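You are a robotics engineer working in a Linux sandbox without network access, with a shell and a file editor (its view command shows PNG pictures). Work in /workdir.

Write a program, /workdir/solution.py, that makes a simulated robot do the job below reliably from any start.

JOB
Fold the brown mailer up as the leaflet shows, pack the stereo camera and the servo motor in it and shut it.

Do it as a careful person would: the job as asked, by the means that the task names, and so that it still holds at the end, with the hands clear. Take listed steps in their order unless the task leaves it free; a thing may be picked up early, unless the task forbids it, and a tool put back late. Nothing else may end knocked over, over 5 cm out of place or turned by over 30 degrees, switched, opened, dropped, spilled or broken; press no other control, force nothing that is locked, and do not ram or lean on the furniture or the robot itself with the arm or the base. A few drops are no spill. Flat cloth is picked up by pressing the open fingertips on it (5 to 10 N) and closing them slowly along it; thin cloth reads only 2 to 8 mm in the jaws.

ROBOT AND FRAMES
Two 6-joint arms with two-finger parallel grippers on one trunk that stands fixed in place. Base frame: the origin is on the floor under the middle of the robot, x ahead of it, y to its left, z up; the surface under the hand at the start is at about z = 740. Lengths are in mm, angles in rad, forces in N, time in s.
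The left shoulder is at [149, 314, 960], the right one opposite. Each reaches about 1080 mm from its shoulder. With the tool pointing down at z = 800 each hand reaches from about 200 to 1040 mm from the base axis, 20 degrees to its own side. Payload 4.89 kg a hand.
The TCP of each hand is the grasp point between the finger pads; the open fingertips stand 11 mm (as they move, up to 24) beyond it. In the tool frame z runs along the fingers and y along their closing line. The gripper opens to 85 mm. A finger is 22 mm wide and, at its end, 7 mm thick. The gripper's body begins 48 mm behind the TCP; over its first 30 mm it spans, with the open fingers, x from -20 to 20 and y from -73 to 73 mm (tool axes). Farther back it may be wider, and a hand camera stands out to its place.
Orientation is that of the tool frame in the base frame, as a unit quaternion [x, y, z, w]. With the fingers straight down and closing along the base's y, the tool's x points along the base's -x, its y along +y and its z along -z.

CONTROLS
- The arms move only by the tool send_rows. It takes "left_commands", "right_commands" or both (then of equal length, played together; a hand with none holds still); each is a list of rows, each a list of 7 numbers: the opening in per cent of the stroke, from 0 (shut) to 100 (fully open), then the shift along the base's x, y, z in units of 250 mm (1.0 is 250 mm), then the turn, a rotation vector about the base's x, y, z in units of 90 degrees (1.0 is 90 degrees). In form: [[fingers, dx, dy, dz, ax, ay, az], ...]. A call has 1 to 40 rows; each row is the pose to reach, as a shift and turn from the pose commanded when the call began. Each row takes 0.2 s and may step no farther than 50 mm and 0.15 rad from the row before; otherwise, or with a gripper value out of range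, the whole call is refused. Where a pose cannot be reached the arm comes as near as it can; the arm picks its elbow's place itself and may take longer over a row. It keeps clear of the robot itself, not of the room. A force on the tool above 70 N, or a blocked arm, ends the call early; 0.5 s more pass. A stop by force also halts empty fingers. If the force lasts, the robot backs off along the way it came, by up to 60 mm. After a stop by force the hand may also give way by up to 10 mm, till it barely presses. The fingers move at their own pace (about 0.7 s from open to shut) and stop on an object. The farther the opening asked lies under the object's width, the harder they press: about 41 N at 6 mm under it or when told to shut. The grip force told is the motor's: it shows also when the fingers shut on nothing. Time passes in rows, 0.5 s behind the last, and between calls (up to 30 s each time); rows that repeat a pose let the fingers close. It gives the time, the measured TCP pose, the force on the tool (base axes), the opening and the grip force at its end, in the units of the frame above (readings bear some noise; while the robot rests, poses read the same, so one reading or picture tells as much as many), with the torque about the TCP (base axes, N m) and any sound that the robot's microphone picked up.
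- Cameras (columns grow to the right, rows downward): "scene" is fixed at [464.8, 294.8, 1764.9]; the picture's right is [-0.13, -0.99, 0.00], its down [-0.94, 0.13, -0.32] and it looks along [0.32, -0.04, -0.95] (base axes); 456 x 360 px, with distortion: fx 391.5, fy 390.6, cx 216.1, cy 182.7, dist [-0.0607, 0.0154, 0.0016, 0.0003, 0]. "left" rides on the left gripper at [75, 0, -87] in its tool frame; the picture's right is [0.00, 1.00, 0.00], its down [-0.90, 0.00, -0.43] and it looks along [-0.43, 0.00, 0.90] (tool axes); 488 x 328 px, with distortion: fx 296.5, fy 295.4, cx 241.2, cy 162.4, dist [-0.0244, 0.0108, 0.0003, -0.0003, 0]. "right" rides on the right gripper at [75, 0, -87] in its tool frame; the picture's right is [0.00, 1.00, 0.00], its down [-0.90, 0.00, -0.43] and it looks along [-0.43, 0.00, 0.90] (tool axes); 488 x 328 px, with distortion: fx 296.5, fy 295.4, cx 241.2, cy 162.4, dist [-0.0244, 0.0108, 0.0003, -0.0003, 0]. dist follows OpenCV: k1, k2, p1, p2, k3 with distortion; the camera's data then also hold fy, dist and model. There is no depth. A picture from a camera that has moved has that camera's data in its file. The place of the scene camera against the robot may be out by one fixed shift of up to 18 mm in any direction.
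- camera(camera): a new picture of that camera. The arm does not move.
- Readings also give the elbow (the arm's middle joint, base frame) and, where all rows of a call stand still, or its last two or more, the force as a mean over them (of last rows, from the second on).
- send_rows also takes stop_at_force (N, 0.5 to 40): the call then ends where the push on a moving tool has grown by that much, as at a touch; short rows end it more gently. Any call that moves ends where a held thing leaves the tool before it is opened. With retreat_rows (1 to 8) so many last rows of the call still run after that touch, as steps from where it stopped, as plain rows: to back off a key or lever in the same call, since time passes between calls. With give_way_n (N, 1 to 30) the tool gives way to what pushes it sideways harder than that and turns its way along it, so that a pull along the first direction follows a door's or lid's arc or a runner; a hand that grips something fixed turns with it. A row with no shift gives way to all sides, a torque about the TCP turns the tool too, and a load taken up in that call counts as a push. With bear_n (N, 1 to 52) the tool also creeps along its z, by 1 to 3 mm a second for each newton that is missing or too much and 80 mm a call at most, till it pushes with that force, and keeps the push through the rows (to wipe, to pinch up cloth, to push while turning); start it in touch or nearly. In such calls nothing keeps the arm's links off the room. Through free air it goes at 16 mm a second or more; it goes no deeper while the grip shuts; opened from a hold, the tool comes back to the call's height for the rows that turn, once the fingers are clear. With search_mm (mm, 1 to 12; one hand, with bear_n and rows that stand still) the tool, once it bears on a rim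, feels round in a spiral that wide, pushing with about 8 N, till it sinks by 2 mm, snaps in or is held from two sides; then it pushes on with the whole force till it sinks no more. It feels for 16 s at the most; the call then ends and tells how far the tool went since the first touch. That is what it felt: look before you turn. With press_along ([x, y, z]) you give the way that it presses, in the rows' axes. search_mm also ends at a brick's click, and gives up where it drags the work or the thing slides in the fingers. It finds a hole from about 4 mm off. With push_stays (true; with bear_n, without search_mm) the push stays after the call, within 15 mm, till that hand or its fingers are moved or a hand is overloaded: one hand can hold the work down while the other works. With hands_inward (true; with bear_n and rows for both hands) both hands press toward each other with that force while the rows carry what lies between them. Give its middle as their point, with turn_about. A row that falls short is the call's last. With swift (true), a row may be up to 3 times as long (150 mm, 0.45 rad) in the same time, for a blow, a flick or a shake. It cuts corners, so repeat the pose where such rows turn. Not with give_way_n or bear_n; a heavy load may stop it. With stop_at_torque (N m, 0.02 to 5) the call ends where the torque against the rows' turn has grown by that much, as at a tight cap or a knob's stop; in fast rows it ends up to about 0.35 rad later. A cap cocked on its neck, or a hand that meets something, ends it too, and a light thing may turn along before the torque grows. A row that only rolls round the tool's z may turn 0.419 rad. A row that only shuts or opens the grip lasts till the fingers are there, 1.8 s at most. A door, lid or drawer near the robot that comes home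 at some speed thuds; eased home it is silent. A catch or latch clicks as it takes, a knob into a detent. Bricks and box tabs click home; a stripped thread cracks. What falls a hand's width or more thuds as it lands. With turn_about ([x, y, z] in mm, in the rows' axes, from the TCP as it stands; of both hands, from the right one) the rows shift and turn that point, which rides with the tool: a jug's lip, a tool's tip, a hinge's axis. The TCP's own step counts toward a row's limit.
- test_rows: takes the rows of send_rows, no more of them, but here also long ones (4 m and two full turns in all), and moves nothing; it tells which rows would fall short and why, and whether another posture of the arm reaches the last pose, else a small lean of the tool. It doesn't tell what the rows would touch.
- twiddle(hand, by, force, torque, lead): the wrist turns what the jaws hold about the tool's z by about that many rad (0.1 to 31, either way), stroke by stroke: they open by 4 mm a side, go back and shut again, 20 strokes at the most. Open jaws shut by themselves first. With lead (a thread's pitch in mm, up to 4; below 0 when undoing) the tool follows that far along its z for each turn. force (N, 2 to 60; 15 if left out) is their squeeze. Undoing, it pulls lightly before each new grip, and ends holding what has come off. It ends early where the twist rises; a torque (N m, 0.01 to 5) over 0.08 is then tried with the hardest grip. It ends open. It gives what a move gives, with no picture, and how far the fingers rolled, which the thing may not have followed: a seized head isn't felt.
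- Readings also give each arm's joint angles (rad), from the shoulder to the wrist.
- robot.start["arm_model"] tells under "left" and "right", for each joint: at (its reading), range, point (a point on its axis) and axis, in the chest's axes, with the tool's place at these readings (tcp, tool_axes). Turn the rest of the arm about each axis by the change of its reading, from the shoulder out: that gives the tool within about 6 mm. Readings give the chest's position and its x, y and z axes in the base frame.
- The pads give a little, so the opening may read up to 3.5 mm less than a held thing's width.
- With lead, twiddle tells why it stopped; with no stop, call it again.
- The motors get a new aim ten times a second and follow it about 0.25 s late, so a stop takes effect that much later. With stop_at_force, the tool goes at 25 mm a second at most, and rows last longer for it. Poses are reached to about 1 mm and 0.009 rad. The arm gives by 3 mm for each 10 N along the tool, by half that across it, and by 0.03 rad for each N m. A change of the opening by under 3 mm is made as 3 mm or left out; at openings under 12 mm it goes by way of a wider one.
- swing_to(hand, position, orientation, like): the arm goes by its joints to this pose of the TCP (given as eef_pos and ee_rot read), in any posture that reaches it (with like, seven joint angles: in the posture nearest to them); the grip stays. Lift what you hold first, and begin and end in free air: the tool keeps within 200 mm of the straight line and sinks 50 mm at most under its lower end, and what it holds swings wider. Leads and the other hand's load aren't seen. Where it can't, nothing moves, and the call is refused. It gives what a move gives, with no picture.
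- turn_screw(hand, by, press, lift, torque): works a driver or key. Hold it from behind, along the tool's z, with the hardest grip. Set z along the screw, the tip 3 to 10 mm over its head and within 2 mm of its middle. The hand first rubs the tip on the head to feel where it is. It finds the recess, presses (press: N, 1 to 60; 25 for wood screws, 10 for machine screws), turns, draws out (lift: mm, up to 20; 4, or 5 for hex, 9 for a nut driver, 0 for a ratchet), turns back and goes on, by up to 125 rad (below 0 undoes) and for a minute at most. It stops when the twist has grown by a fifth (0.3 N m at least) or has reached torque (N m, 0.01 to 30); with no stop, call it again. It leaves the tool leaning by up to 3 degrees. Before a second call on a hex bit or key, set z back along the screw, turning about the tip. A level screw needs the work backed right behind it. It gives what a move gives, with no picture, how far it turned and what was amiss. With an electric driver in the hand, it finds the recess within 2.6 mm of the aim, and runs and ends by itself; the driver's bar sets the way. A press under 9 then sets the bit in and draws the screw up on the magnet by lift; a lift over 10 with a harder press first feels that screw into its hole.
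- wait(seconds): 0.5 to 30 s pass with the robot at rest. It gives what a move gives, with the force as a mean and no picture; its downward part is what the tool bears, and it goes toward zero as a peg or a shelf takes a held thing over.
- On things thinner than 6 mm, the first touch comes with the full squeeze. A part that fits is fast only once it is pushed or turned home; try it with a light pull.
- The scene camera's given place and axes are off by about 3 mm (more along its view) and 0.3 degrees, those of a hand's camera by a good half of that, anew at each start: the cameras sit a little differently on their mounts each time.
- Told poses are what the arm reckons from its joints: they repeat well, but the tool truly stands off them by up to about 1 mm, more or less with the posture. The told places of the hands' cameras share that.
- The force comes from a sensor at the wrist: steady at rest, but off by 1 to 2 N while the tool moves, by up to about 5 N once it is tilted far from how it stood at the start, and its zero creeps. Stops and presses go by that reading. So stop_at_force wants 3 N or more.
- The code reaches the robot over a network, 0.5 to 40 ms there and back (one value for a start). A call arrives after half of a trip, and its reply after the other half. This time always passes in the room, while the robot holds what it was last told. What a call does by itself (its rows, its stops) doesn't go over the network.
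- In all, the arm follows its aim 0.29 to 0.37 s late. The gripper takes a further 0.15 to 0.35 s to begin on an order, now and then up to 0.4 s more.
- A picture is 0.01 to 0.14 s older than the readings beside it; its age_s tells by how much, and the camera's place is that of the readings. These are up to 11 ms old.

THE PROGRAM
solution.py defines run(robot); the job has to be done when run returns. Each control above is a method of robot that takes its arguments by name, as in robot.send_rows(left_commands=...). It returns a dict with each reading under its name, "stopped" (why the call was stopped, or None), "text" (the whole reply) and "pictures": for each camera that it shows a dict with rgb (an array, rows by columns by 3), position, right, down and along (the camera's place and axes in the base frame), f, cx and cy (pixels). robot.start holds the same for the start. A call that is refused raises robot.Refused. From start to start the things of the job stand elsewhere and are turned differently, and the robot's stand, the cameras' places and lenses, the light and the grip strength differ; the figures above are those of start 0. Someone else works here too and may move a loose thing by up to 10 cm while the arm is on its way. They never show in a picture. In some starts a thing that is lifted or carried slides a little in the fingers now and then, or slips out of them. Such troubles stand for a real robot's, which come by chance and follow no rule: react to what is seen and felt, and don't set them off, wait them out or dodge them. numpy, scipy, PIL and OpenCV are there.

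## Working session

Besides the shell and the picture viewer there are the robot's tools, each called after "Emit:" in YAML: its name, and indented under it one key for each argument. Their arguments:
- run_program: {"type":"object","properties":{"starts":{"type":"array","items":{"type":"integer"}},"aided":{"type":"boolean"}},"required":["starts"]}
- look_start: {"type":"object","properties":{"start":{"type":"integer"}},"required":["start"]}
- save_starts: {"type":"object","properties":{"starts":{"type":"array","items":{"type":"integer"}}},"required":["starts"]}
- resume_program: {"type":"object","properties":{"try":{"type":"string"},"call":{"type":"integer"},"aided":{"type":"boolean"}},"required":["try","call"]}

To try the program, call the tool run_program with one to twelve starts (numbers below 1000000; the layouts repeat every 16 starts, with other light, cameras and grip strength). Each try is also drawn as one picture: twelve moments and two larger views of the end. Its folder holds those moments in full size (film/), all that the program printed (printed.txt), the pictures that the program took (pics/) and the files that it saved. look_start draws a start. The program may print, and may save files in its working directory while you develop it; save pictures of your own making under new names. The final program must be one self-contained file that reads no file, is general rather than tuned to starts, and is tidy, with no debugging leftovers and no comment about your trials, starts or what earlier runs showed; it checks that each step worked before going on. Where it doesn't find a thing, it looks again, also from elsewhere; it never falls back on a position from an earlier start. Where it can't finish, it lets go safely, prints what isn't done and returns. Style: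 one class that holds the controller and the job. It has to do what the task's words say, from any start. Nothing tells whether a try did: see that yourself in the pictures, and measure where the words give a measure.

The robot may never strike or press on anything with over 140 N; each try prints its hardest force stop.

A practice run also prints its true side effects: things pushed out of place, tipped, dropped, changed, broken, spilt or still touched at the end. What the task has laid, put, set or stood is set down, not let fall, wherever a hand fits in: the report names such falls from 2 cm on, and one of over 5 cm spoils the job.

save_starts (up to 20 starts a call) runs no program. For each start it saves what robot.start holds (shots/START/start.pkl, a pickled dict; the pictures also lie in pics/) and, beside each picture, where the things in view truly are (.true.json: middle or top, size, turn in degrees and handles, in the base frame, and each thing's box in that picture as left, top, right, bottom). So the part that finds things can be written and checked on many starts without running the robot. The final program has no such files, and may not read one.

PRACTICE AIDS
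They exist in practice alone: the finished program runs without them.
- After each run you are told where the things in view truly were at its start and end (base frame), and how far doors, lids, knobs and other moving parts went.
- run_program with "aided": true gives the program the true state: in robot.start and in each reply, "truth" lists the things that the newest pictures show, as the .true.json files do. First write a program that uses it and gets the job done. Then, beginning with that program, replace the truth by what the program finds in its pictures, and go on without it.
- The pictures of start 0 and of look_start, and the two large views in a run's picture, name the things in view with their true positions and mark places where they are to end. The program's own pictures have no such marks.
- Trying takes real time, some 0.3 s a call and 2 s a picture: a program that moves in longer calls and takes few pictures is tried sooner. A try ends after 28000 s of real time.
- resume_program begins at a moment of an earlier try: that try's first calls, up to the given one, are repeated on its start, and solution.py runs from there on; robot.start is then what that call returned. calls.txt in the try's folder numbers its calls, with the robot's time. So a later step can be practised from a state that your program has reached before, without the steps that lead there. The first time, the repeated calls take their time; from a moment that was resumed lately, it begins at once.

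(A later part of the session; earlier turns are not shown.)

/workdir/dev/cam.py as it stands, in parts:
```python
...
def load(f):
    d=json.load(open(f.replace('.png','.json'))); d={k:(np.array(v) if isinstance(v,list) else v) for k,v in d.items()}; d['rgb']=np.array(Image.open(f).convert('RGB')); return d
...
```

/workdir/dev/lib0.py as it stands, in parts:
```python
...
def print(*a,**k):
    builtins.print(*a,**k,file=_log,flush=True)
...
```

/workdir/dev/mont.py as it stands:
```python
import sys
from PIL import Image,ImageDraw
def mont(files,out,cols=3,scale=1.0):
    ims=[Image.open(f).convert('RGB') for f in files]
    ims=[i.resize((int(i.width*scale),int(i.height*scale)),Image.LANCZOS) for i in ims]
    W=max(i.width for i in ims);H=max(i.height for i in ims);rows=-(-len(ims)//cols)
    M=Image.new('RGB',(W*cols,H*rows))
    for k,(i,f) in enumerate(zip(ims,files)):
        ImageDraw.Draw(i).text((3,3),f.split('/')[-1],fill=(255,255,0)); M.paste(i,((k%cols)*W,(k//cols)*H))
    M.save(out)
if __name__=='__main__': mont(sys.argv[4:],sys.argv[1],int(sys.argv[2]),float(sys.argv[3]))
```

```bash
cd /workdir && cat dev/sim.py && ls runs runs/013_start4 pics
```

```text
"""Rough mock-up of the mailer and the two hands, from measurements."""
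import numpy as np, mujoco, pickle, cv2
from scipy.spatial.transform import Rotation as Rot
from PIL import Image
AM=pickle.load(open('/workdir/shots/0/start.pkl','rb'))['arm_model']
J=[0,1,3,4,5,6]
def fk(h,q):
    a=AM[h]; R=np.eye(3); t=np.zeros(3); pts=[]; ax=[]
    for k,j in enumerate(J):
        p=np.array(a['point'][j]); w=np.array(a['axis'][j]); w/=np.linalg.norm(w)
        pts.append(R@p+t); ax.append(R@w)
        S=Rot.from_rotvec(w*(q[k]-a['at'][j])).as_matrix(); t=R@(p-S@p)+t; R=R@S
    up=np.array([0,0,960.])
    return R@a['tcp']+t+up,R@Rot.from_matrix(np.array(a['tool_axes']).T).as_matrix(),np.array(pts)+up,np.array(ax)
def ik(h,p,R,q):
    q=np.array(q,float)
    for it in range(60):
        P,S,pts,ax=fk(h,q); e=np.r_[(p-P)/300,Rot.from_matrix(R@S.T).as_rotvec()]
        if np.abs(e).max()<1e-4: break
        Jm=np.vstack([np.cross(ax,P-pts).T/300,ax.T]); q+=np.clip(np.linalg.solve(Jm.T@Jm+1e-4*np.eye(6),Jm.T@e),-.3,.3)
    return q,np.abs(e).max()
def capsules(h,q):
    P,S,p,a=fk(h,q); el=p[2]+a[2]*((p[1]-p[2])@a[2]); w1=p[3]+a[3]*((p[2]-p[3])@a[3]); z=S[:,2]; n=(p[4]-w1)/np.linalg.norm(p[4]-w1); c=P-242*z; d=(c-p[4])/np.linalg.norm(c-p[4])
    return [(p[1],el,58),(el,p[2],58),(p[2],w1,45),(w1-n*20,p[4],43),(p[4]-d*20,c,41),(c-z*20,P-z*170,41)]
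def fmt(v): return ' '.join('%.6g'%x for x in np.ravel(v))
MESH=[]
def hull(pts,extra=''):
    MESH.append('<mesh name="m%d" vertex="%s"/>'%(len(MESH),fmt(np.array(pts)/1000))); return '<geom type="mesh" mesh="m%d" %s/>'%(len(MESH)-1,extra)
def box(lo,hi,extra=''):
    lo,hi=np.array(lo)/1000,np.array(hi)/1000; return '<geom type="box" pos="%s" size="%s" %s/>'%(fmt((lo+hi)/2),fmt(abs(hi-lo)/2),extra)
def plate(poly): return hull([(x,y,z) for x,y in poly for z in(-1.45,1.45)],'class="card"')
CREASE={}
def panel(name,piv,axis,L,polys,kids=''):
    CREASE[name]=L
    return '<body name="%s"><joint name="%s" pos="%s" axis="%s" stiffness="%g" damping="%g" armature="2e-5" range="-2 3.2"/>%s%s</body>'%(name,name,fmt(np.r_[piv,0]/1000),fmt(axis),.84*L/1000,.012*L/1000,''.join(plate(p) for p in polys),kids)
def rectp(a,b,c,d): return [(a,c),(b,c),(b,d),(a,d)]
EAR=[(0,2.5),(46,2.5),(49.5,5),(49.5,41),(23,55.5),(0,57)]
def mailer_xml():
    S=(('r',1),('l',-1))
    ears=lambda n,t:''.join(panel(c+n+'e',[85*s,0],[0,-s,0],55,[[(s*(85+a),t*(54+h)) for a,h in EAR]]) for c,s in S)
    x=panel('fw',[0,-54],[-1,0,0],170,[rectp(-85,85,-112.5,-54)],ears('f',-1))
    wings=''.join(panel(c+'lw',[77*s,0],[0,-s,0],95,[[(s*a,v) for a,v in[(77,116),(83,116.5),(98,126),(114,141),(126.5,160),(126.5,194),(77,211)]]]) for c,s in S)
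    tuck=panel('tf',[0,217.5],[1,0,0],146,[[(s*a,v) for s in(1,-1) for a,v in[(73,217.5),(73,251),(67,265),(53,270.5)]]])
    x+=panel('bw',[0,54],[1,0,0],170,[rectp(-85,85,54,113)],ears('b',1)+panel('l',[0,113],[1,0,0],154,[rectp(-77,77,113,217.5)],wings+tuck))
    for c,s in S:
        inner=panel(c+'iw',[154*s,0],[0,-s,0],102,[[(154*s,-51),(211*s,-48),(211*s,48),(154*s,51)]])
        x+=panel(c+'ow',[88*s,0],[0,-s,0],108,[rectp(88*s,147*s,-55,55)],panel(c+'wt',[147*s,0],[0,-s,0],104,[rectp(147*s,154*s,-52,52)],inner))
    return '<body name="base"><freejoint name="base"/>%s%s</body>'%(plate(rectp(-88,88,-54,54)),x)
def hand_xml(h):
    G='class="%s"'%h; f=''
    for n,s in(('a',1),('b',-1)):
        H=lambda pts,w,e='':hull([(x,s*y,z) for y,z in pts for x in(-w,w)],G+e)
        pad=box([-11,s*42.6,-26.5],[11,s*49,11],G+' rgba=".7 .7 .8 1" name="%spad%s"'%(h,n))
        fol=H([(49,5),(55,4),(74,-38),(70,-46),(46,-38),(46,-27)],9)
        jt=lambda k,y,z:'<joint name="%s%s%s" pos="0 %g %g" axis="%d 0 0" armature=".002" damping=".05"/>'%(h,n,k,s*y/1000,z/1000,s)
        f+='<body gravcomp="1">'+jt(1,13.2,-77.5)+H([(6,-80),(15,-86),(56,-36),(45,-27)],19)+'<body gravcomp="1">'+jt(2,50.2,-33.5)+pad+fol+'</body></body>'
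        f+='<body gravcomp="1">'+jt(3,30.6,-83.5)+H([(56,-92),(69,-94),(76,-38),(62,-34)],13)+H([(30,-90),(60,-92),(60,-75),(30,-77)],6)+'</body>'
    g=hull([(x,s*y,z) for y,z in[(22,-50),(42,-83),(36,-103)] for s in(1,-1) for x in(-14,14)],G)+'<geom %s type="cylinder" size=".038 .045" pos="0 0 -.147"/>'%G
    g+=box([-55,-16,-122],[-30,16,-85],G)+'<geom %s type="box" size=".015 .016 .015" pos=".083 0 -.101" euler="0 -.45 0" rgba=".8 .3 .3 1"/><geom %s type="capsule" size=".006" fromto=".035 0 -.123 .075 0 -.106"/>'%(G,G)
    return '<body name="%s" gravcomp="1"><freejoint name="%s"/><inertial pos="0 0 0" mass="2" diaginertia=".02 .02 .02"/><site name="%s"/>%s%s</body><body name="%sT" mocap="true"><site name="%sT"/></body>'%(h,h,h,g,f,h,h)+''.join('<body mocap="true" name="%sC%d"><geom name="%sC%d" type="capsule" size=".04 .1" contype="0" conaffinity="0" rgba=".5 .6 .75 1" group="1"/></body>'%(h,k,h,k) for k in range(6))
NAMES={'fw':'front wall','bw':'back wall','l':'lid','tf':'tuck flap'}
for c,w in(('l','left'),('r','right')):
    for k,v in(('fe','front ear'),('be','back ear'),('lw','lid wing'),('ow','outer wall'),('wt','wall top'),('iw','inner wall')): NAMES[c+k]=w+' '+v
class Sim:
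    class Refused(Exception): pass
    def __init__(s,c=(440,55),yaw=-90,sets={},mu=.7,mut=.6,keep=.48,leaflet=True):
        MESH.clear(); eq=act=''
        for h in('left','right'):
            for k in range(6): act+='<position name="%s%d" site="%s" refsite="%sT" gear="%s" kp="%g" kv="%g"/>'%(h,k,h,h,fmt(np.eye(6)[k]),[6600,6600,3300,33,33,33][k],[200,200,150,1.3,1.3,1.3][k])
            act+='<position name="%sg" joint="%sa1" kp="60" kv="2" forcerange="-4.5 4.5"/>'%(h,h)
            for j,sg in(('a2',-1),('a3',1),('b1',1),('b2',-1),('b3',1)): eq+='<joint joint1="%s%s" joint2="%sa1" polycoef="0 %d 0 0 0" solref=".002 1" solimp=".99 .999 .001"/>'%(h,j,h,sg)
        bodies=mailer_xml()+hand_xml('left')+hand_xml('right')
        if leaflet: bodies+=hull([(x,y,z) for x in(530,980) for y,z in[(-150,740),(-345,1005),(-345,740)]],'name="leaflet" contype="0" conaffinity="0" rgba="1 1 1 1"')
        xml='''<mujoco><compiler angle="radian"/><option timestep=".001" integrator="implicitfast" cone="elliptic" impratio="10"/>
<default><geom solref=".003 1" solimp=".95 .99 .001"/><default class="card"><geom density="170" friction=".45" rgba=".8 .6 .38 1" contype="1" conaffinity="15"/></default>
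<default class="left"><geom contype="2" conaffinity="1" density="500" friction="%g" rgba=".3 .35 .3 1"/></default><default class="right"><geom contype="4" conaffinity="1" density="500" friction="%g" rgba=".3 .3 .4 1"/></default></default>
<asset>%s</asset><worldbody><geom name="table" type="plane" size="2 2 .1" pos="0 0 .74" contype="8" conaffinity="7" friction="%g" rgba=".85 .85 .8 1"/>%s</worldbody><equality>%s</equality><actuator>%s</actuator></mujoco>'''%(mu,mu,''.join(MESH),mut,bodies,eq,act)
        s.m=m=mujoco.MjModel.from_xml_string(xml); s.d=d=mujoco.MjData(m); s.keep=keep
        d.joint('base').qpos[:]=np.r_[c[0]/1000,c[1]/1000,.7415,np.cos(np.radians(yaw/2)),0,0,np.sin(np.radians(yaw/2))]
        s.adr=np.array([m.joint(n).qposadr[0] for n in CREASE]); s.names=list(CREASE)
        for n,a in sets.items(): d.joint(n).qpos[0]=m.qpos_spring[m.joint(n).qposadr[0]]=np.radians(a)
        s.cmd={}; s.q={}; s.g={}; s.gap={}; s.frames=[]; s.warn={}; s.tag=''; s.latched=set()
        for h,y in(('left',300),('right',-200)):
            s.cmd[h]=(np.array([450,y,1080.]),np.diag([-1.,1,-1])); s.q[h]=np.array(AM[h]['at'])[J]; s.g[h]=s.gap[h]=85.
            d.joint(h).qpos[:]=np.r_[s.cmd[h][0]/1000,0,0,1,0]; s.aim(h,*s.cmd[h]); s.arm(h)
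        s.geoms={h:[g for g in range(m.ngeom) if m.geom_contype[g]==(2 if h=='left' else 4)] for h in s.cmd}
        s.caps={h:[m.geom('%sC%d'%(h,k)).id for k in range(6)] for h in s.cmd}; s.cards=[g for g in range(m.ngeom) if m.geom_contype[g]==1]
        s.step(.1); s.start=s.reply(None); s.start['arm_model']=AM
    def aim(s,h,p,R):
        i=s.m.body(h+'T').mocapid[0]; s.d.mocap_pos[i]=p/1000; s.d.mocap_quat[i]=Rot.from_matrix(R).as_quat(scalar_first=True)
    def note(s,k,v):
        k=(s.tag,k); s.warn[k]=min(s.warn.get(k,1e9),round(float(v),2))
    def arm(s,h):
        q,e=ik(h,*s.cmd[h],s.q[h]); s.q[h]=q; rg=np.array(AM[h]['range'])[J]; mg=np.minimum(q-rg[:,0],rg[:,1]-q)
        if e>1e-3: s.note(h+' unreachable',-e)
        if mg.min()<.15: s.note(h+' joint %d'%(mg.argmin()+1),mg.min())
        if abs(np.sin(q[4]))<.35: s.note(h+' singular',abs(np.sin(q[4])))
        for k,(a,b,r) in enumerate(capsules(h,q)):
            i=s.m.body('%sC%d'%(h,k)).mocapid[0]; s.d.mocap_pos[i]=(a+b)/2000; g=s.m.geom('%sC%d'%(h,k)); g.size[:2]=r/1000,np.linalg.norm(b-a)/2000; s.m.geom_rbound[g.id]=g.size[:2].sum()
            s.d.mocap_quat[i]=Rot.align_vectors([b-a],[[0,0,1]])[0].as_quat(scalar_first=True)
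    def clear(s):
        D=lambda A,B:1000*min(mujoco.mj_geomDistance(s.m,s.d,a,b,.05,None) if np.linalg.norm(s.d.geom_xpos[a]-s.d.geom_xpos[b])<s.m.geom_rbound[a]+s.m.geom_rbound[b]+.03 or not s.m.geom_rbound[b] else .05 for a in A for b in B)
        L,R=[s.geoms[h]+s.caps[h] for h in('left','right')]
        for k,v,lim in(('hands',D(L,R),20),('arm-table',D(s.caps['left']+s.caps['right'],[0]),30),('arm-card',D(s.caps['left']+s.caps['right'],s.cards),10)):
            if v<lim: s.note(k,v)
        try:
            v=D(L+R,[s.m.geom('leaflet').id])
            if v<25: s.note('leaflet',v)
        except KeyError: pass
    def step(s,T):
        m,d=s.m,s.d
        for k in range(int(round(T/.02))):
            for h in s.cmd:
                s.gap[h]+=np.clip(s.g[h]-s.gap[h],-2.4,2.4); g=s.gap[h] if s.gap[h]>.1 else -3
                d.actuator(h+'g').ctrl=.6992-np.arcsin((g/2-5.55)/57.5)
            th=d.qpos[s.adr]; st=m.qpos_spring[s.adr]; up=s.keep*th-.1
            m.qpos_spring[s.adr]=np.where((up>st)&(th>0),st+(up-st)*.06,np.where(th<st-.45,st+(th+.45-st)*.03,st))
            mujoco.mj_step(m,d,20)
            for c in'lr':
                a=np.degrees([d.joint(c+k).qpos[0] for k in('ow','wt','iw')])
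                if c not in s.latched and abs(a-90).max()<15 and abs(a.sum()-270)<5:
                    s.latched.add(c); s.sound='a click'
                    for k in('ow','wt','iw'): j=m.joint(c+k); j.stiffness=3.; j.damping=.01; m.qpos_spring[j.qposadr[0]]=np.pi/2
    def force(s,h):
        R=s.d.site(h+'T').xmat.reshape(3,3); return -R@np.array([s.d.actuator(h+str(k)).force[0] for k in range(3)])
    def angles(s): return {n:int(round(np.degrees(s.d.qpos[a]))) for n,a in zip(s.names,s.adr)}
    def reply(s,stop):
        r={'stopped':stop,'text':getattr(s,'sound',''),'time_s':round(s.d.time,1),'pictures':{}}; s.sound=''
        for h in s.cmd:
            r[h+'_eef_pos']=list(s.d.site(h).xpos*1000); r[h+'_ee_rot']=list(Rot.from_matrix(s.d.site(h).xmat.reshape(3,3)).as_quat()); r[h+'_force']=list(s.force(h))
            r[h+'_finger_gap']=round(max(0,2*(57.5*np.sin(.6992-s.d.joint(h+'a1').qpos[0])+5.55)),1); r[h+'_joint angles']=list(np.insert(s.q[h],2,0))
        b=s.d.body('base'); R=b.xmat.reshape(3,3)
        r['truth']=[{'name':'brown mailer','centre':list(np.round(b.xpos*1000,1)),'yaw':round(np.degrees(np.arctan2(R[1,0],R[0,0])),1),'tilt':round(np.degrees(np.arccos(min(1,R[2,2]))))}]+[{'name':'brown mailer '+NAMES[n],'now':a} for n,a in s.angles().items()]
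        return r
    def send_rows(s,left_commands=None,right_commands=None,stop_at_force=None,**kw):
        C={h:c for h,c in(('left',left_commands),('right',right_commands)) if c}; base=dict(s.cmd); f0={h:s.force(h) for h in C}
        for i in range(len(next(iter(C.values())))):
            old=dict(s.cmd); new={}; n=10
            for h,c in C.items():
                r=np.array(c[i]); s.g[h]=r[0]*.85; new[h]=(base[h][0]+r[1:4]*250,Rot.from_rotvec(r[4:]*np.pi/2).as_matrix()@base[h][1])
                dist=np.linalg.norm(new[h][0]-old[h][0]); assert dist<=50.01 and Rot.from_matrix(new[h][1]@old[h][1].T).magnitude()<=.1501
                if stop_at_force: n=max(n,int(dist/.5))
            rv={h:Rot.from_matrix(new[h][1]@old[h][1].T).as_rotvec() for h in C}
            for k in range(1,n+1):
                for h in C: s.cmd[h]=(old[h][0]+(new[h][0]-old[h][0])*k/n,Rot.from_rotvec(rv[h]*k/n).as_matrix()@old[h][1]); s.aim(h,*s.cmd[h])
                s.step(.02)
                for h in C:
                    if np.linalg.norm(s.force(h))>70 or (stop_at_force and np.linalg.norm(s.force(h)-f0[h])>stop_at_force):
                        s.cmd[h]=(s.d.site(h).xpos*1000,s.cmd[h][1]); s.aim(h,*s.cmd[h]); s.step(.5); return s.reply('stopped in row %d (%s hand): the force on the tool changed by as much as was asked'%(i+1,h))
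            for h in C: s.arm(h)
            s.clear()
            for h in s.cmd:
                f=np.linalg.norm(s.force(h))
                if f>25: s.note(h+' force',-f)
        s.step(.5); return s.reply(None)
    def wait(s,seconds): s.step(min(seconds,2)); return s.reply(None)
    def camera(s,camera): r=s.reply(None); r['pictures']={camera:{}}; return r
    def shot(s,tag='',eye=(250,-300,220),at=(0,0,45),f=1.25,W=380,H=300,arms=0):
        b=s.d.body('base'); R=b.xmat.reshape(3,3); R=Rot.from_euler('z',np.arctan2(R[1,0],R[0,0])).as_matrix(); o=np.r_[b.xpos[:2],.74]
        e=o+R@eye/1000; al=o+R@at/1000-e; al/=np.linalg.norm(al); rt=np.cross(al,[0,0,1]); rt/=np.linalg.norm(rt); dn=np.cross(al,rt)
        x,y=np.meshgrid(np.arange(W)-W/2,np.arange(H)-H/2); v=al*f*W+x[...,None]*rt+y[...,None]*dn; v=(v/np.linalg.norm(v,axis=2,keepdims=True)).reshape(-1,3)
        gid=np.zeros(W*H,np.int32); dist=np.zeros(W*H); nrm=np.zeros(W*H*3)
        mujoco.mj_multiRay(s.m,s.d,e,v.ravel(),np.array([1,arms,0,0,0,0],np.uint8),True,-1,gid,dist,nrm,W*H,5.)
        l=-al*.5+np.array([0,0,.8])+rt*.35; im=s.m.geom_rgba[gid,:3]*(.45+.55*np.abs(nrm.reshape(-1,3)@(l/np.linalg.norm(l))))[:,None]; im[gid<0]=1
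        im=im.reshape(H,W,3); g=gid.reshape(H,W); im[1:][g[1:]!=g[:-1]]*=.4; im[:,1:][g[:,1:]!=g[:,:-1]]*=.4
        im=(np.clip(im,0,1)*255).astype(np.uint8); cv2.putText(im,str(tag),(3,14),0,.5,(200,0,0)); s.frames.append(im)
    def film(s,f='/workdir/pics/sim.png',cols=4):
        F=s.frames+[s.frames[0]*0]*(-len(s.frames)%cols); Image.fromarray(np.vstack([np.hstack(F[i:i+cols]) for i in range(0,len(F),cols)])).save(f)
pics:
all_scene.png
m1.png
m2.png
s0.png
sim.png

runs:
002_start4
003_start4
004_start4
005_start4
006_start4
007_start4
008_start4
009_start4
010_start4
011_start4
012_start4
013_start4

runs/013_start4:
calls.txt
film
film.png
log.txt
pics
printed.txt
solution.py
```

View /workdir/start0/pics/000_scene.png

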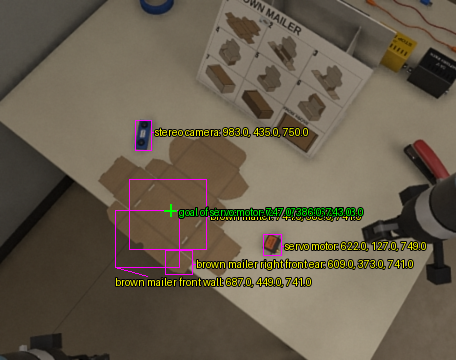

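```bash
cd /workdir && ls runs/002_start4/pics runs/003_start4/pics runs/004_start4/pics; cat runs/007_start4/calls.txt | head -50; cat runs/007_start4/solution.py | sed -n '/^def run/,$p'
```

```text
runs/002_start4/pics:
000_left.json
000_left.png
000_right.json
000_right.png
000_scene.json
000_scene.png
002_left.json
002_left.png
004_left.json
004_left.png
007_left.json
007_left.png
009_left.json
009_left.png
011_left.json
011_left.png
014_left.json
014_left.png
016_left.json
016_left.png
018_left.json
018_left.png
021_left.json
021_left.png
023_left.json
023_left.png

runs/003_start4/pics:
000_left.json
000_left.png
000_right.json
000_right.png
000_scene.json
000_scene.png
021_left.json
021_left.png
027_left.json
027_left.png
028_right.json
028_right.png
030_scene.json
030_scene.png
031_left.json
031_left.png

runs/004_start4/pics:
000_left.json
000_left.png
000_right.json
000_right.png
000_scene.json
000_scene.png
017_left.json
017_left.png
019_left.json
019_left.png
030_left.json
030_left.png
032_left.json
032_left.png
044_left.json
044_left.png
046_left.json
046_left.png
1 4.1 s send_rows
2 5.1 s send_rows
3 7.0 s send_rows
4 8.3 s send_rows
5 13.2 s send_rows
6 14.2 s send_rows
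7 15.9 s send_rows
8 16.9 s send_rows
9 18.0 s send_rows
10 19.1 s send_rows
11 20.1 s send_rows
12 21.2 s send_rows
13 22.2 s send_rows
14 23.5 s send_rows
15 25.1 s send_rows
16 27.0 s send_rows
17 27.0 s camera
18 28.7 s send_rows
19 28.7 s camera
20 31.0 s send_rows
21 32.1 s send_rows
22 33.7 s send_rows
23 34.8 s send_rows
24 35.9 s send_rows
25 36.9 s send_rows
26 38.0 s send_rows
27 39.0 s send_rows
28 40.1 s send_rows
29 41.1 s send_rows
30 42.2 s send_rows
31 43.5 s send_rows
32 45.1 s send_rows
33 47.0 s send_rows
34 47.0 s camera
35 48.7 s send_rows
36 48.7 s camera
def run(robot):
    b=Bot(robot); m=mailer(b)
    zr=unit([-.45,-.3,-.84]); yr=[-.55,-.35,0]
    zl=[0,0,-1]; yl=[0,-1,0]
    r0=m.tip([35,30,80],zr,yr); l0=m.tip([35,-90,80],zl,yl,85)
    b.go(right=[(None,None,0),r0],left=[(None,None,85),l0])
    b.go(right=[m.tip([35,30,12],zr,yr)])
    b.go(right=[m.tip([35,30,-5],zr,yr)],step=2,stop_at_force=4)
    b.go(right=[(b.cmd['right'][0]-Z*8,None)]*3); show(b,m,'right','press')
    for tilt,dz,f in((5,-.5,6),(12,-.5,6)):
        print('TILT',tilt,dz)
        zl=[0,sd(tilt),-cd(tilt)]
        T=lambda v,z:m.tip([35,v,z],zl,yl,85,(0,42.5,0))
        def sh(tag):
            p,R=b.pose('left'); q=m.inv(p+R@[0,42.5,11]); print(tag,q,m.R.T@b.F('left'),b.last['left_finger_gap']); return q
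        z0=7*sd(tilt)+dz
        b.go(left=[T(-117,8),T(-117,z0-2)],step=4); sh('down')
        b.go(left=[T(-117,z0)]*2,step=4); sh('down')
        for v in(-113,-112,-111,-110,-109,-108):
            b.go(left=[T(v,z0)]*2,step=1); q=sh(v)
            if (m.R.T@b.F('left'))[1]<-f: break
        r=-54-v
        for a in(2,4,6,10,20,30):
            b.go(left=[T(-54-r*cd(a),z0+r*sd(a)-min(a/4,5))]*2,step=2); sh(a)
        angles(b,'left')
        b.go(left=[T(-130,25)]*3,step=10); angles(b,'left')
```

View /workdir/pics/all_scene.png

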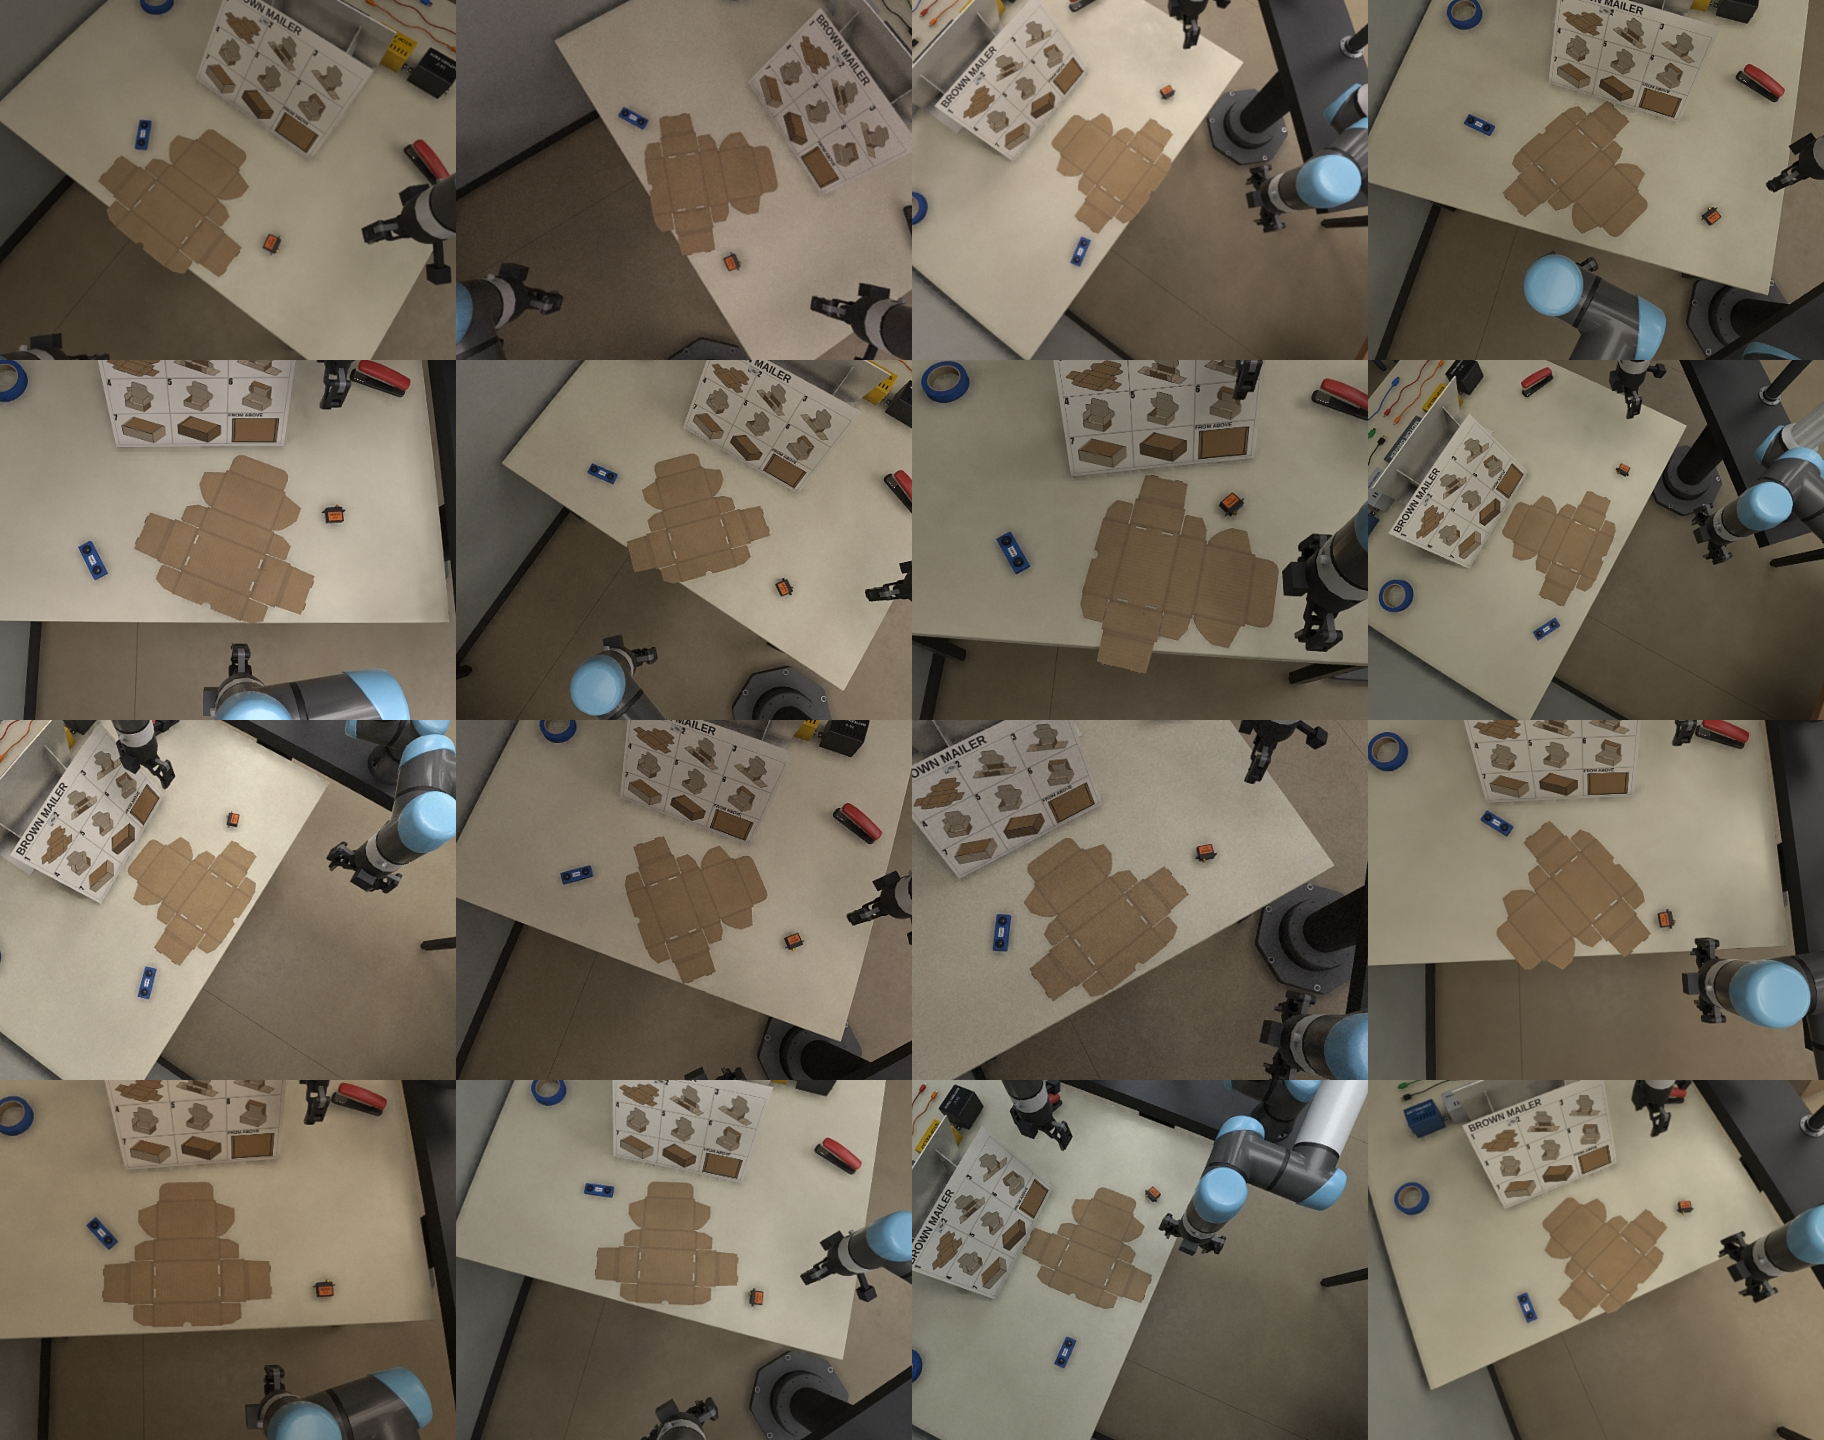

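```bash
cd /workdir && python dev/mont.py pics/m1.png 3 1.3 runs/002_start4/pics/0{02,04,07,09,11,14,16,18,21}_left.png && cat shots/4/pics/000_scene.true.json 2>/dev/null | head -c 3000; ls shots/4 pics shots/4/*
```

```text
{"time_s": 0.0, "things": [{"name": "brown mailer", "centre": [715.0, 139.0, 741.0], "size": [176.0, 108.0, 3.0], "yaw": 159.0, "tilt": 0, "foot_top_z": [740.0, 743.0], "box": [181, 168, 266, 238]}, {"name": "stereo camera", "centre": [1025.0, 136.0, 750.0], "size": [90.0, 34.0, 20.0], "yaw": 119.0, "tilt": 0, "foot_top_z": [740.0, 760.0], "box": [78, 181, 108, 220]}, {"name": "brown mailer inside", "top": [713.0, 135.0, 743.0], "size": [132.0, 81.0], "yaw": 159.0}, {"name": "servo motor", "centre": [448.0, 20.0, 749.0], "size": [54.0, 43.0, 18.0], "yaw": -177.0, "tilt": 0, "foot_top_z": [740.0, 758.0], "box": [322, 144, 345, 164]}, {"name": "brown mailer right front ear", "centre": [643.0, 255.0, 741.0], "handles": [[625.0, 258.0, 741.0]], "moves": "turns", "axis": [0.36, 0.93, 0.0], "pivot": [666.0, 248.0, 741.0], "now": -0.0, "shut_open": [90.0, 0.0], "box": [241, 239, 268, 263]}, {"name": "brown mailer front wall", "centre": [745.0, 216.0, 741.0], "moves": "turns", "axis": [0.93, -0.36, 0.0], "pivot": [734.0, 189.0, 741.0], "now": 0.0, "shut_open": [90.0, 0.0], "box": [172, 211, 250, 261]}, {"name": "brown mailer tuck flap", "centre": [626.0, -88.0, 741.0], "handles": [[619.0, -105.0, 741.0]], "moves": "turns", "axis": [-0.93, 0.36, 0.0], "pivot": [635.0, -64.0, 741.0], "now": -0.0, "shut_open": [90.0, 0.0], "box": [228, 94, 288, 131]}, {"name": "mailer leaflet", "centre": [775.0, -251.0, 873.0], "size": [420.0, 193.0, 265.0], "yaw": -179.0, "tilt": 0, "foot_top_z": [740.0, 1005.0], "box": [94, -10, 298, 87]}, {"name": "brown mailer right outer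 wall", "centre": [605.0, 182.0, 741.0], "moves": "turns", "axis": [0.36, 0.93, 0.0], "pivot": [632.0, 171.0, 741.0], "now": -0.0, "shut_open": [90.0, 0.0], "box": [250, 195, 291, 248]}, {"name": "brown mailer right wall top", "centre": [574.0, 194.0, 741.0], "moves": "turns", "axis": [0.36, 0.93, 0.0], "pivot": [577.0, 193.0, 741.0], "now": 0.0, "shut_open": [90.0, 0.0], "box": [275, 205, 292, 247]}, {"name": "brown mailer right lid wing", "centre": [562.0, 20.0, 741.0], "handles": [[539.0, 18.0, 741.0]], "moves": "turns", "axis": [0.36, 0.93, 0.0], "pivot": [583.0, 15.0, 741.0], "now": 0.0, "shut_open": [90.0, 0.0], "box": [271, 135, 301, 170]}, {"name": "brown mailer lid", "centre": [654.0, -15.0, 741.0], "moves": "turns", "axis": [-0.93, 0.36, 0.0], "pivot": [673.0, 34.0, 741.0], "now": -0.0, "shut_open": [90.0, 0.0], "box": [211, 110, 285, 170]}, {"name": "brown mailer right inner wall", "centre": [544.0, 206.0, 741.0], "handles": [[524.0, 213.0, 741.0]], "moves": "turns", "axis": [0.36, 0.93, 0.0], "pivot": [571.0, 195.0, 741.0], "now": 0.0, "shut_open": [90.0, 0.0], "box": [278, 206, 314, 255]}, {"name": "brown mailer left front ear", "centre": [846.0, 176.0, 741.0], "handles": [[861.0, 166.0, 741.0]], "moves": "turns", "axis": [-0.36, -0.93, 0.0], "pivot": [824.0, 187.0, 741.0], "now": -0.0, "shut_open": [90.0, 0.0], "box": [156, 205, 181, 233]}, {"name": "brown mailer left lid wing", "centre": shots/4/start.pkl

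pics:
all_scene.png
m1.png
m2.png
s0.png
sim.png

shots/4:
pics
start.pkl

shots/4/pics:
000_left.json
000_left.png
000_left.true.json
000_right.json
000_right.png
000_right.true.json
000_scene.json
000_scene.png
000_scene.true.json
```

View /workdir/pics/m1.png

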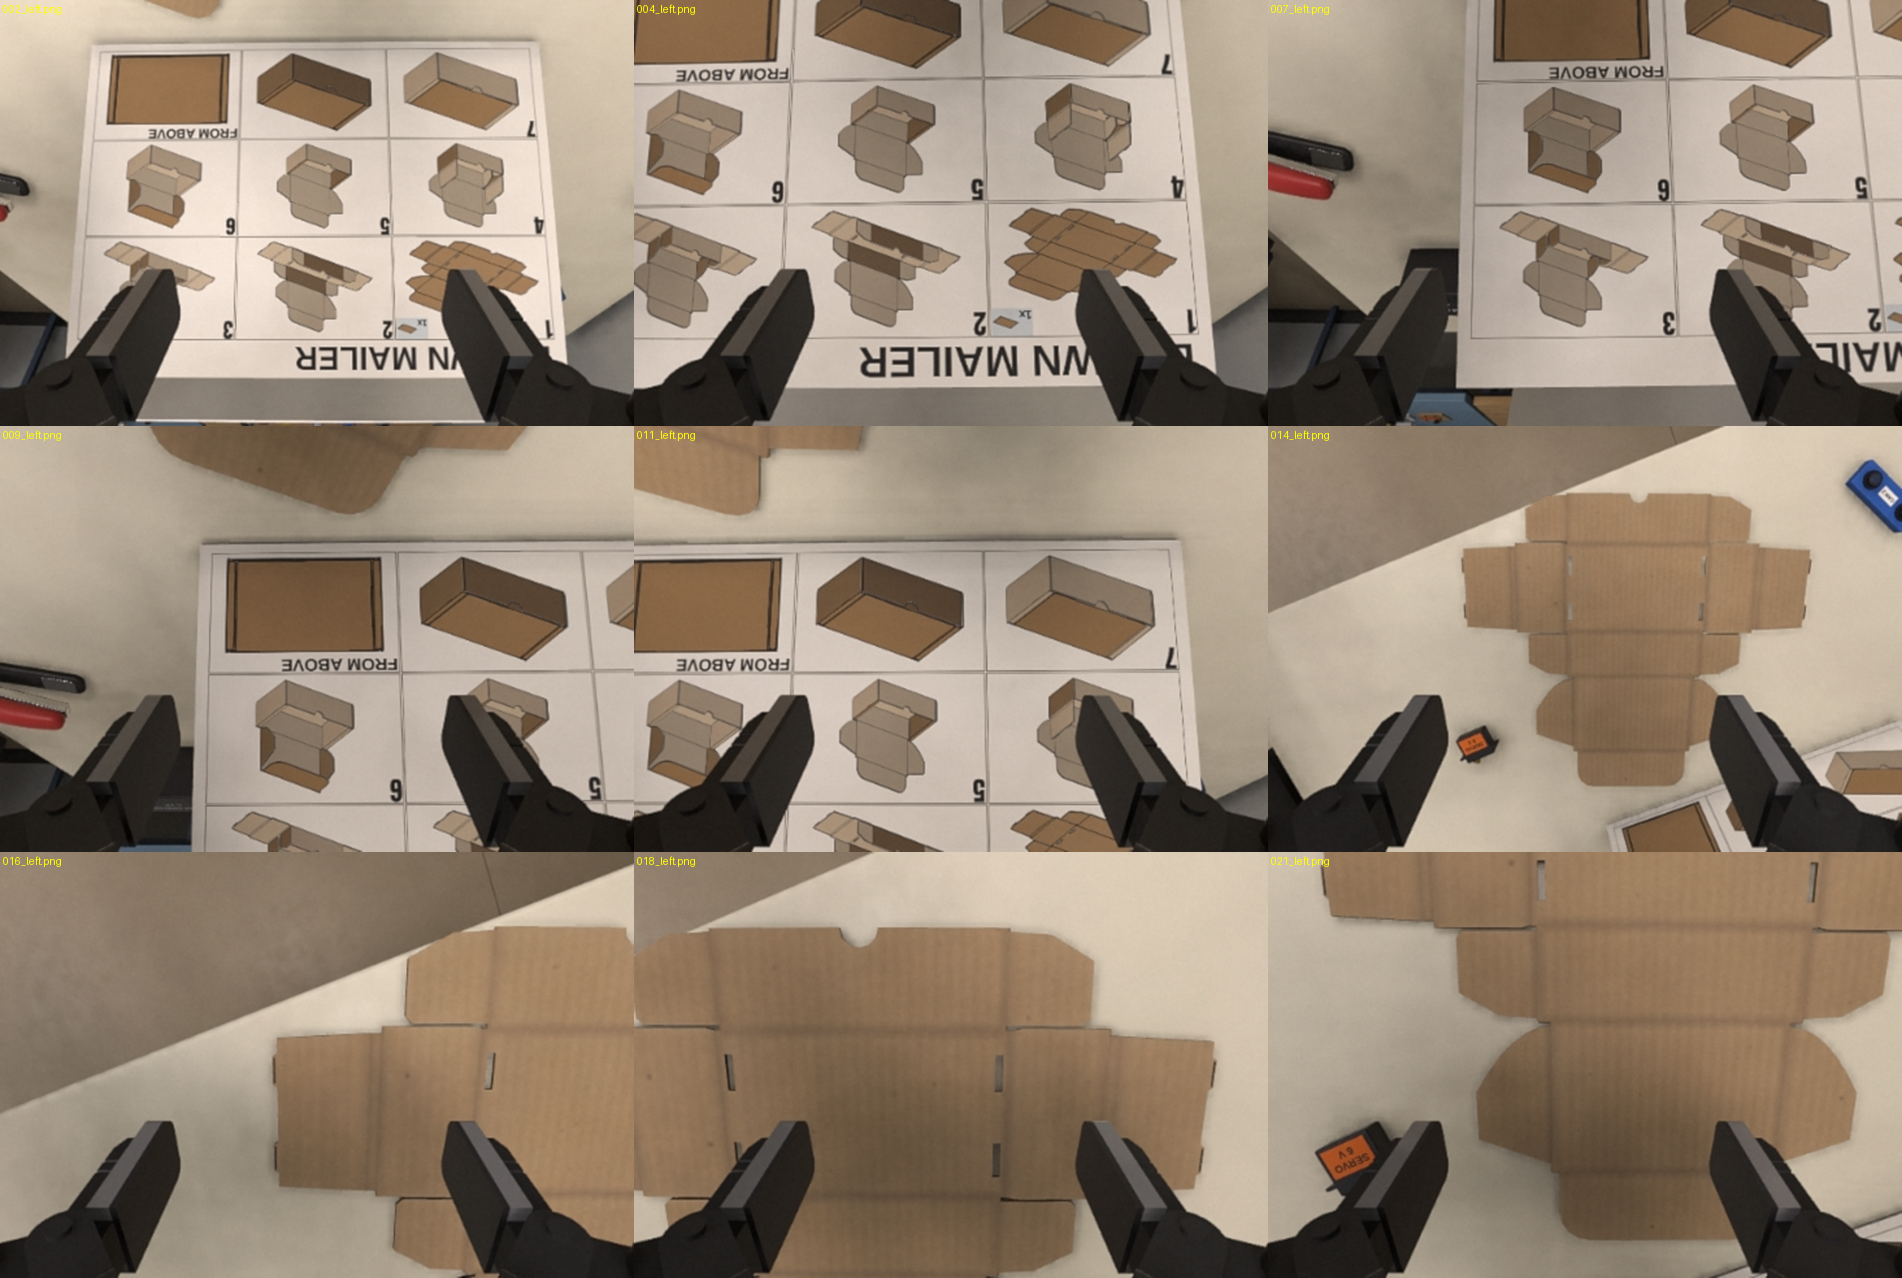

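```bash
cd /workdir && ls runs/013_start4/film | head -3; python - <<'E'
import json,numpy as np,pickle
L={}
for s in range(16):
    T={}
    for c in('scene','left','right'):
        for t in json.load(open(f'shots/{s}/pics/000_{c}.true.json'))['things']: T[t['name']]=t
    m=T['brown mailer']; c=np.array(m['centre'][:2]); a=np.radians(m['yaw']); v=np.array([-np.sin(a),np.cos(a)])
    f=c-v*85; lf=T.get('mailer leaflet',{})
    print(s,m['centre'],m['yaw'],'front',f.round(),'dL',round(np.hypot(*(f-[60,420]))),'lean',round(np.hypot(*(f-v*110-[60,420]))),'leaf',lf.get('centre',[0,0])[:2],lf.get('yaw'),'servo',T['servo motor']['centre'][:2],'cam',T['stereo camera']['centre'][:2],T['stereo camera']['yaw'],round(np.hypot(*(np.array(T['stereo camera']['centre'][:2])-[60,420]))))
print(sorted(n for n in T if not n.startswith('brown')))
E
```

```text
00_0s.png
01_7s.png
02_14s.png
0 [744.0, 389.0, 741.0] -136.0 front [685. 450.] dL 626 lean 559 leaf [0, 0] None servo [622.0, 127.0] cam [983.0, 435.0] 166.0 923
1 [800.0, 327.0, 741.0] -157.0 front [767. 405.] dL 707 lean 669 leaf [0, 0] None servo [601.0, 146.0] cam [956.0, 529.0] -107.0 903
2 [777.0, 317.0, 741.0] -136.0 front [718. 378.] dL 659 lean 583 leaf [0, 0] None servo [584.0, 56.0] cam [956.0, 545.0] 59.0 905
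3 [830.0, 400.0, 741.0] 104.0 front [912. 421.] dL 852 lean 960 leaf [0, 0] None servo [476.0, 133.0] cam [1046.0, 585.0] -145.0 1000
4 [715.0, 139.0, 741.0] 159.0 front [745. 218.] dL 715 lean 732 leaf [775.0, -251.0] -179.0 servo [448.0, 20.0] cam [1025.0, 136.0] 119.0 1006
5 [798.0, 286.0, 741.0] -86.0 front [713. 280.] dL 668 lean 563 leaf [0, 0] None servo [604.0, 68.0] cam [1058.0, 537.0] -126.0 1005
6 [767.0, 108.0, 741.0] 80.0 front [851.  93.] dL 856 lean 963 leaf [757.0, -225.0] -169.0 servo [586.0, -41.0] cam [1045.0, 99.0] 126.0 1036
7 [811.0, 359.0, 741.0] -130.0 front [746. 414.] dL 686 lean 605 leaf [0, 0] None servo [560.0, 129.0] cam [986.0, 608.0] 17.0 945
8 [763.0, 148.0, 741.0] 178.0 front [766. 233.] dL 730 lean 714 leaf [751.0, -245.0] -174.0 servo [489.0, 71.0] cam [1068.0, 134.0] 20.0 1048
9 [781.0, 338.0, 741.0] 175.0 front [788. 423.] dL 728 lean 746 leaf [0, 0] None servo [546.0, 72.0] cam [985.0, 553.0] -99.0 935
10 [761.0, 337.0, 741.0] -125.0 front [691. 386.] dL 632 lean 542 leaf [0, 0] None servo [583.0, 77.0] cam [1016.0, 416.0] 104.0 956
11 [726.0, 93.0, 741.0] -52.0 front [659.  41.] dL 709 lean 680 leaf [787.0, -260.0] 180.0 servo [513.0, 191.0] cam [968.0, -101.0] -35.0 1047
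12 [808.0, 154.0, 741.0] 179.0 front [809. 239.] dL 771 lean 755 leaf [760.0, -263.0] -178.0 servo [463.0, 187.0] cam [1025.0, 19.0] -49.0 1045
13 [780.0, 277.0, 741.0] -123.0 front [709. 323.] dL 656 lean 558 leaf [0, 0] None servo [568.0, 99.0] cam [1096.0, 340.0] 52.0 1039
14 [763.0, 44.0, 741.0] 92.0 front [848.  47.] dL 872 lean 971 leaf [775.0, -271.0] -180.0 servo [456.0, 145.0] cam [1039.0, 103.0] 1.0 1029
15 [753.0, 150.0, 741.0] -158.0 front [721. 229.] dL 688 lean 626 leaf [800.0, -266.0] 180.0 servo [456.0, 78.0] cam [1064.0, 169.0] 90.0 1035
['mailer leaflet', 'servo motor', 'stapler arm', 'stereo camera']
```

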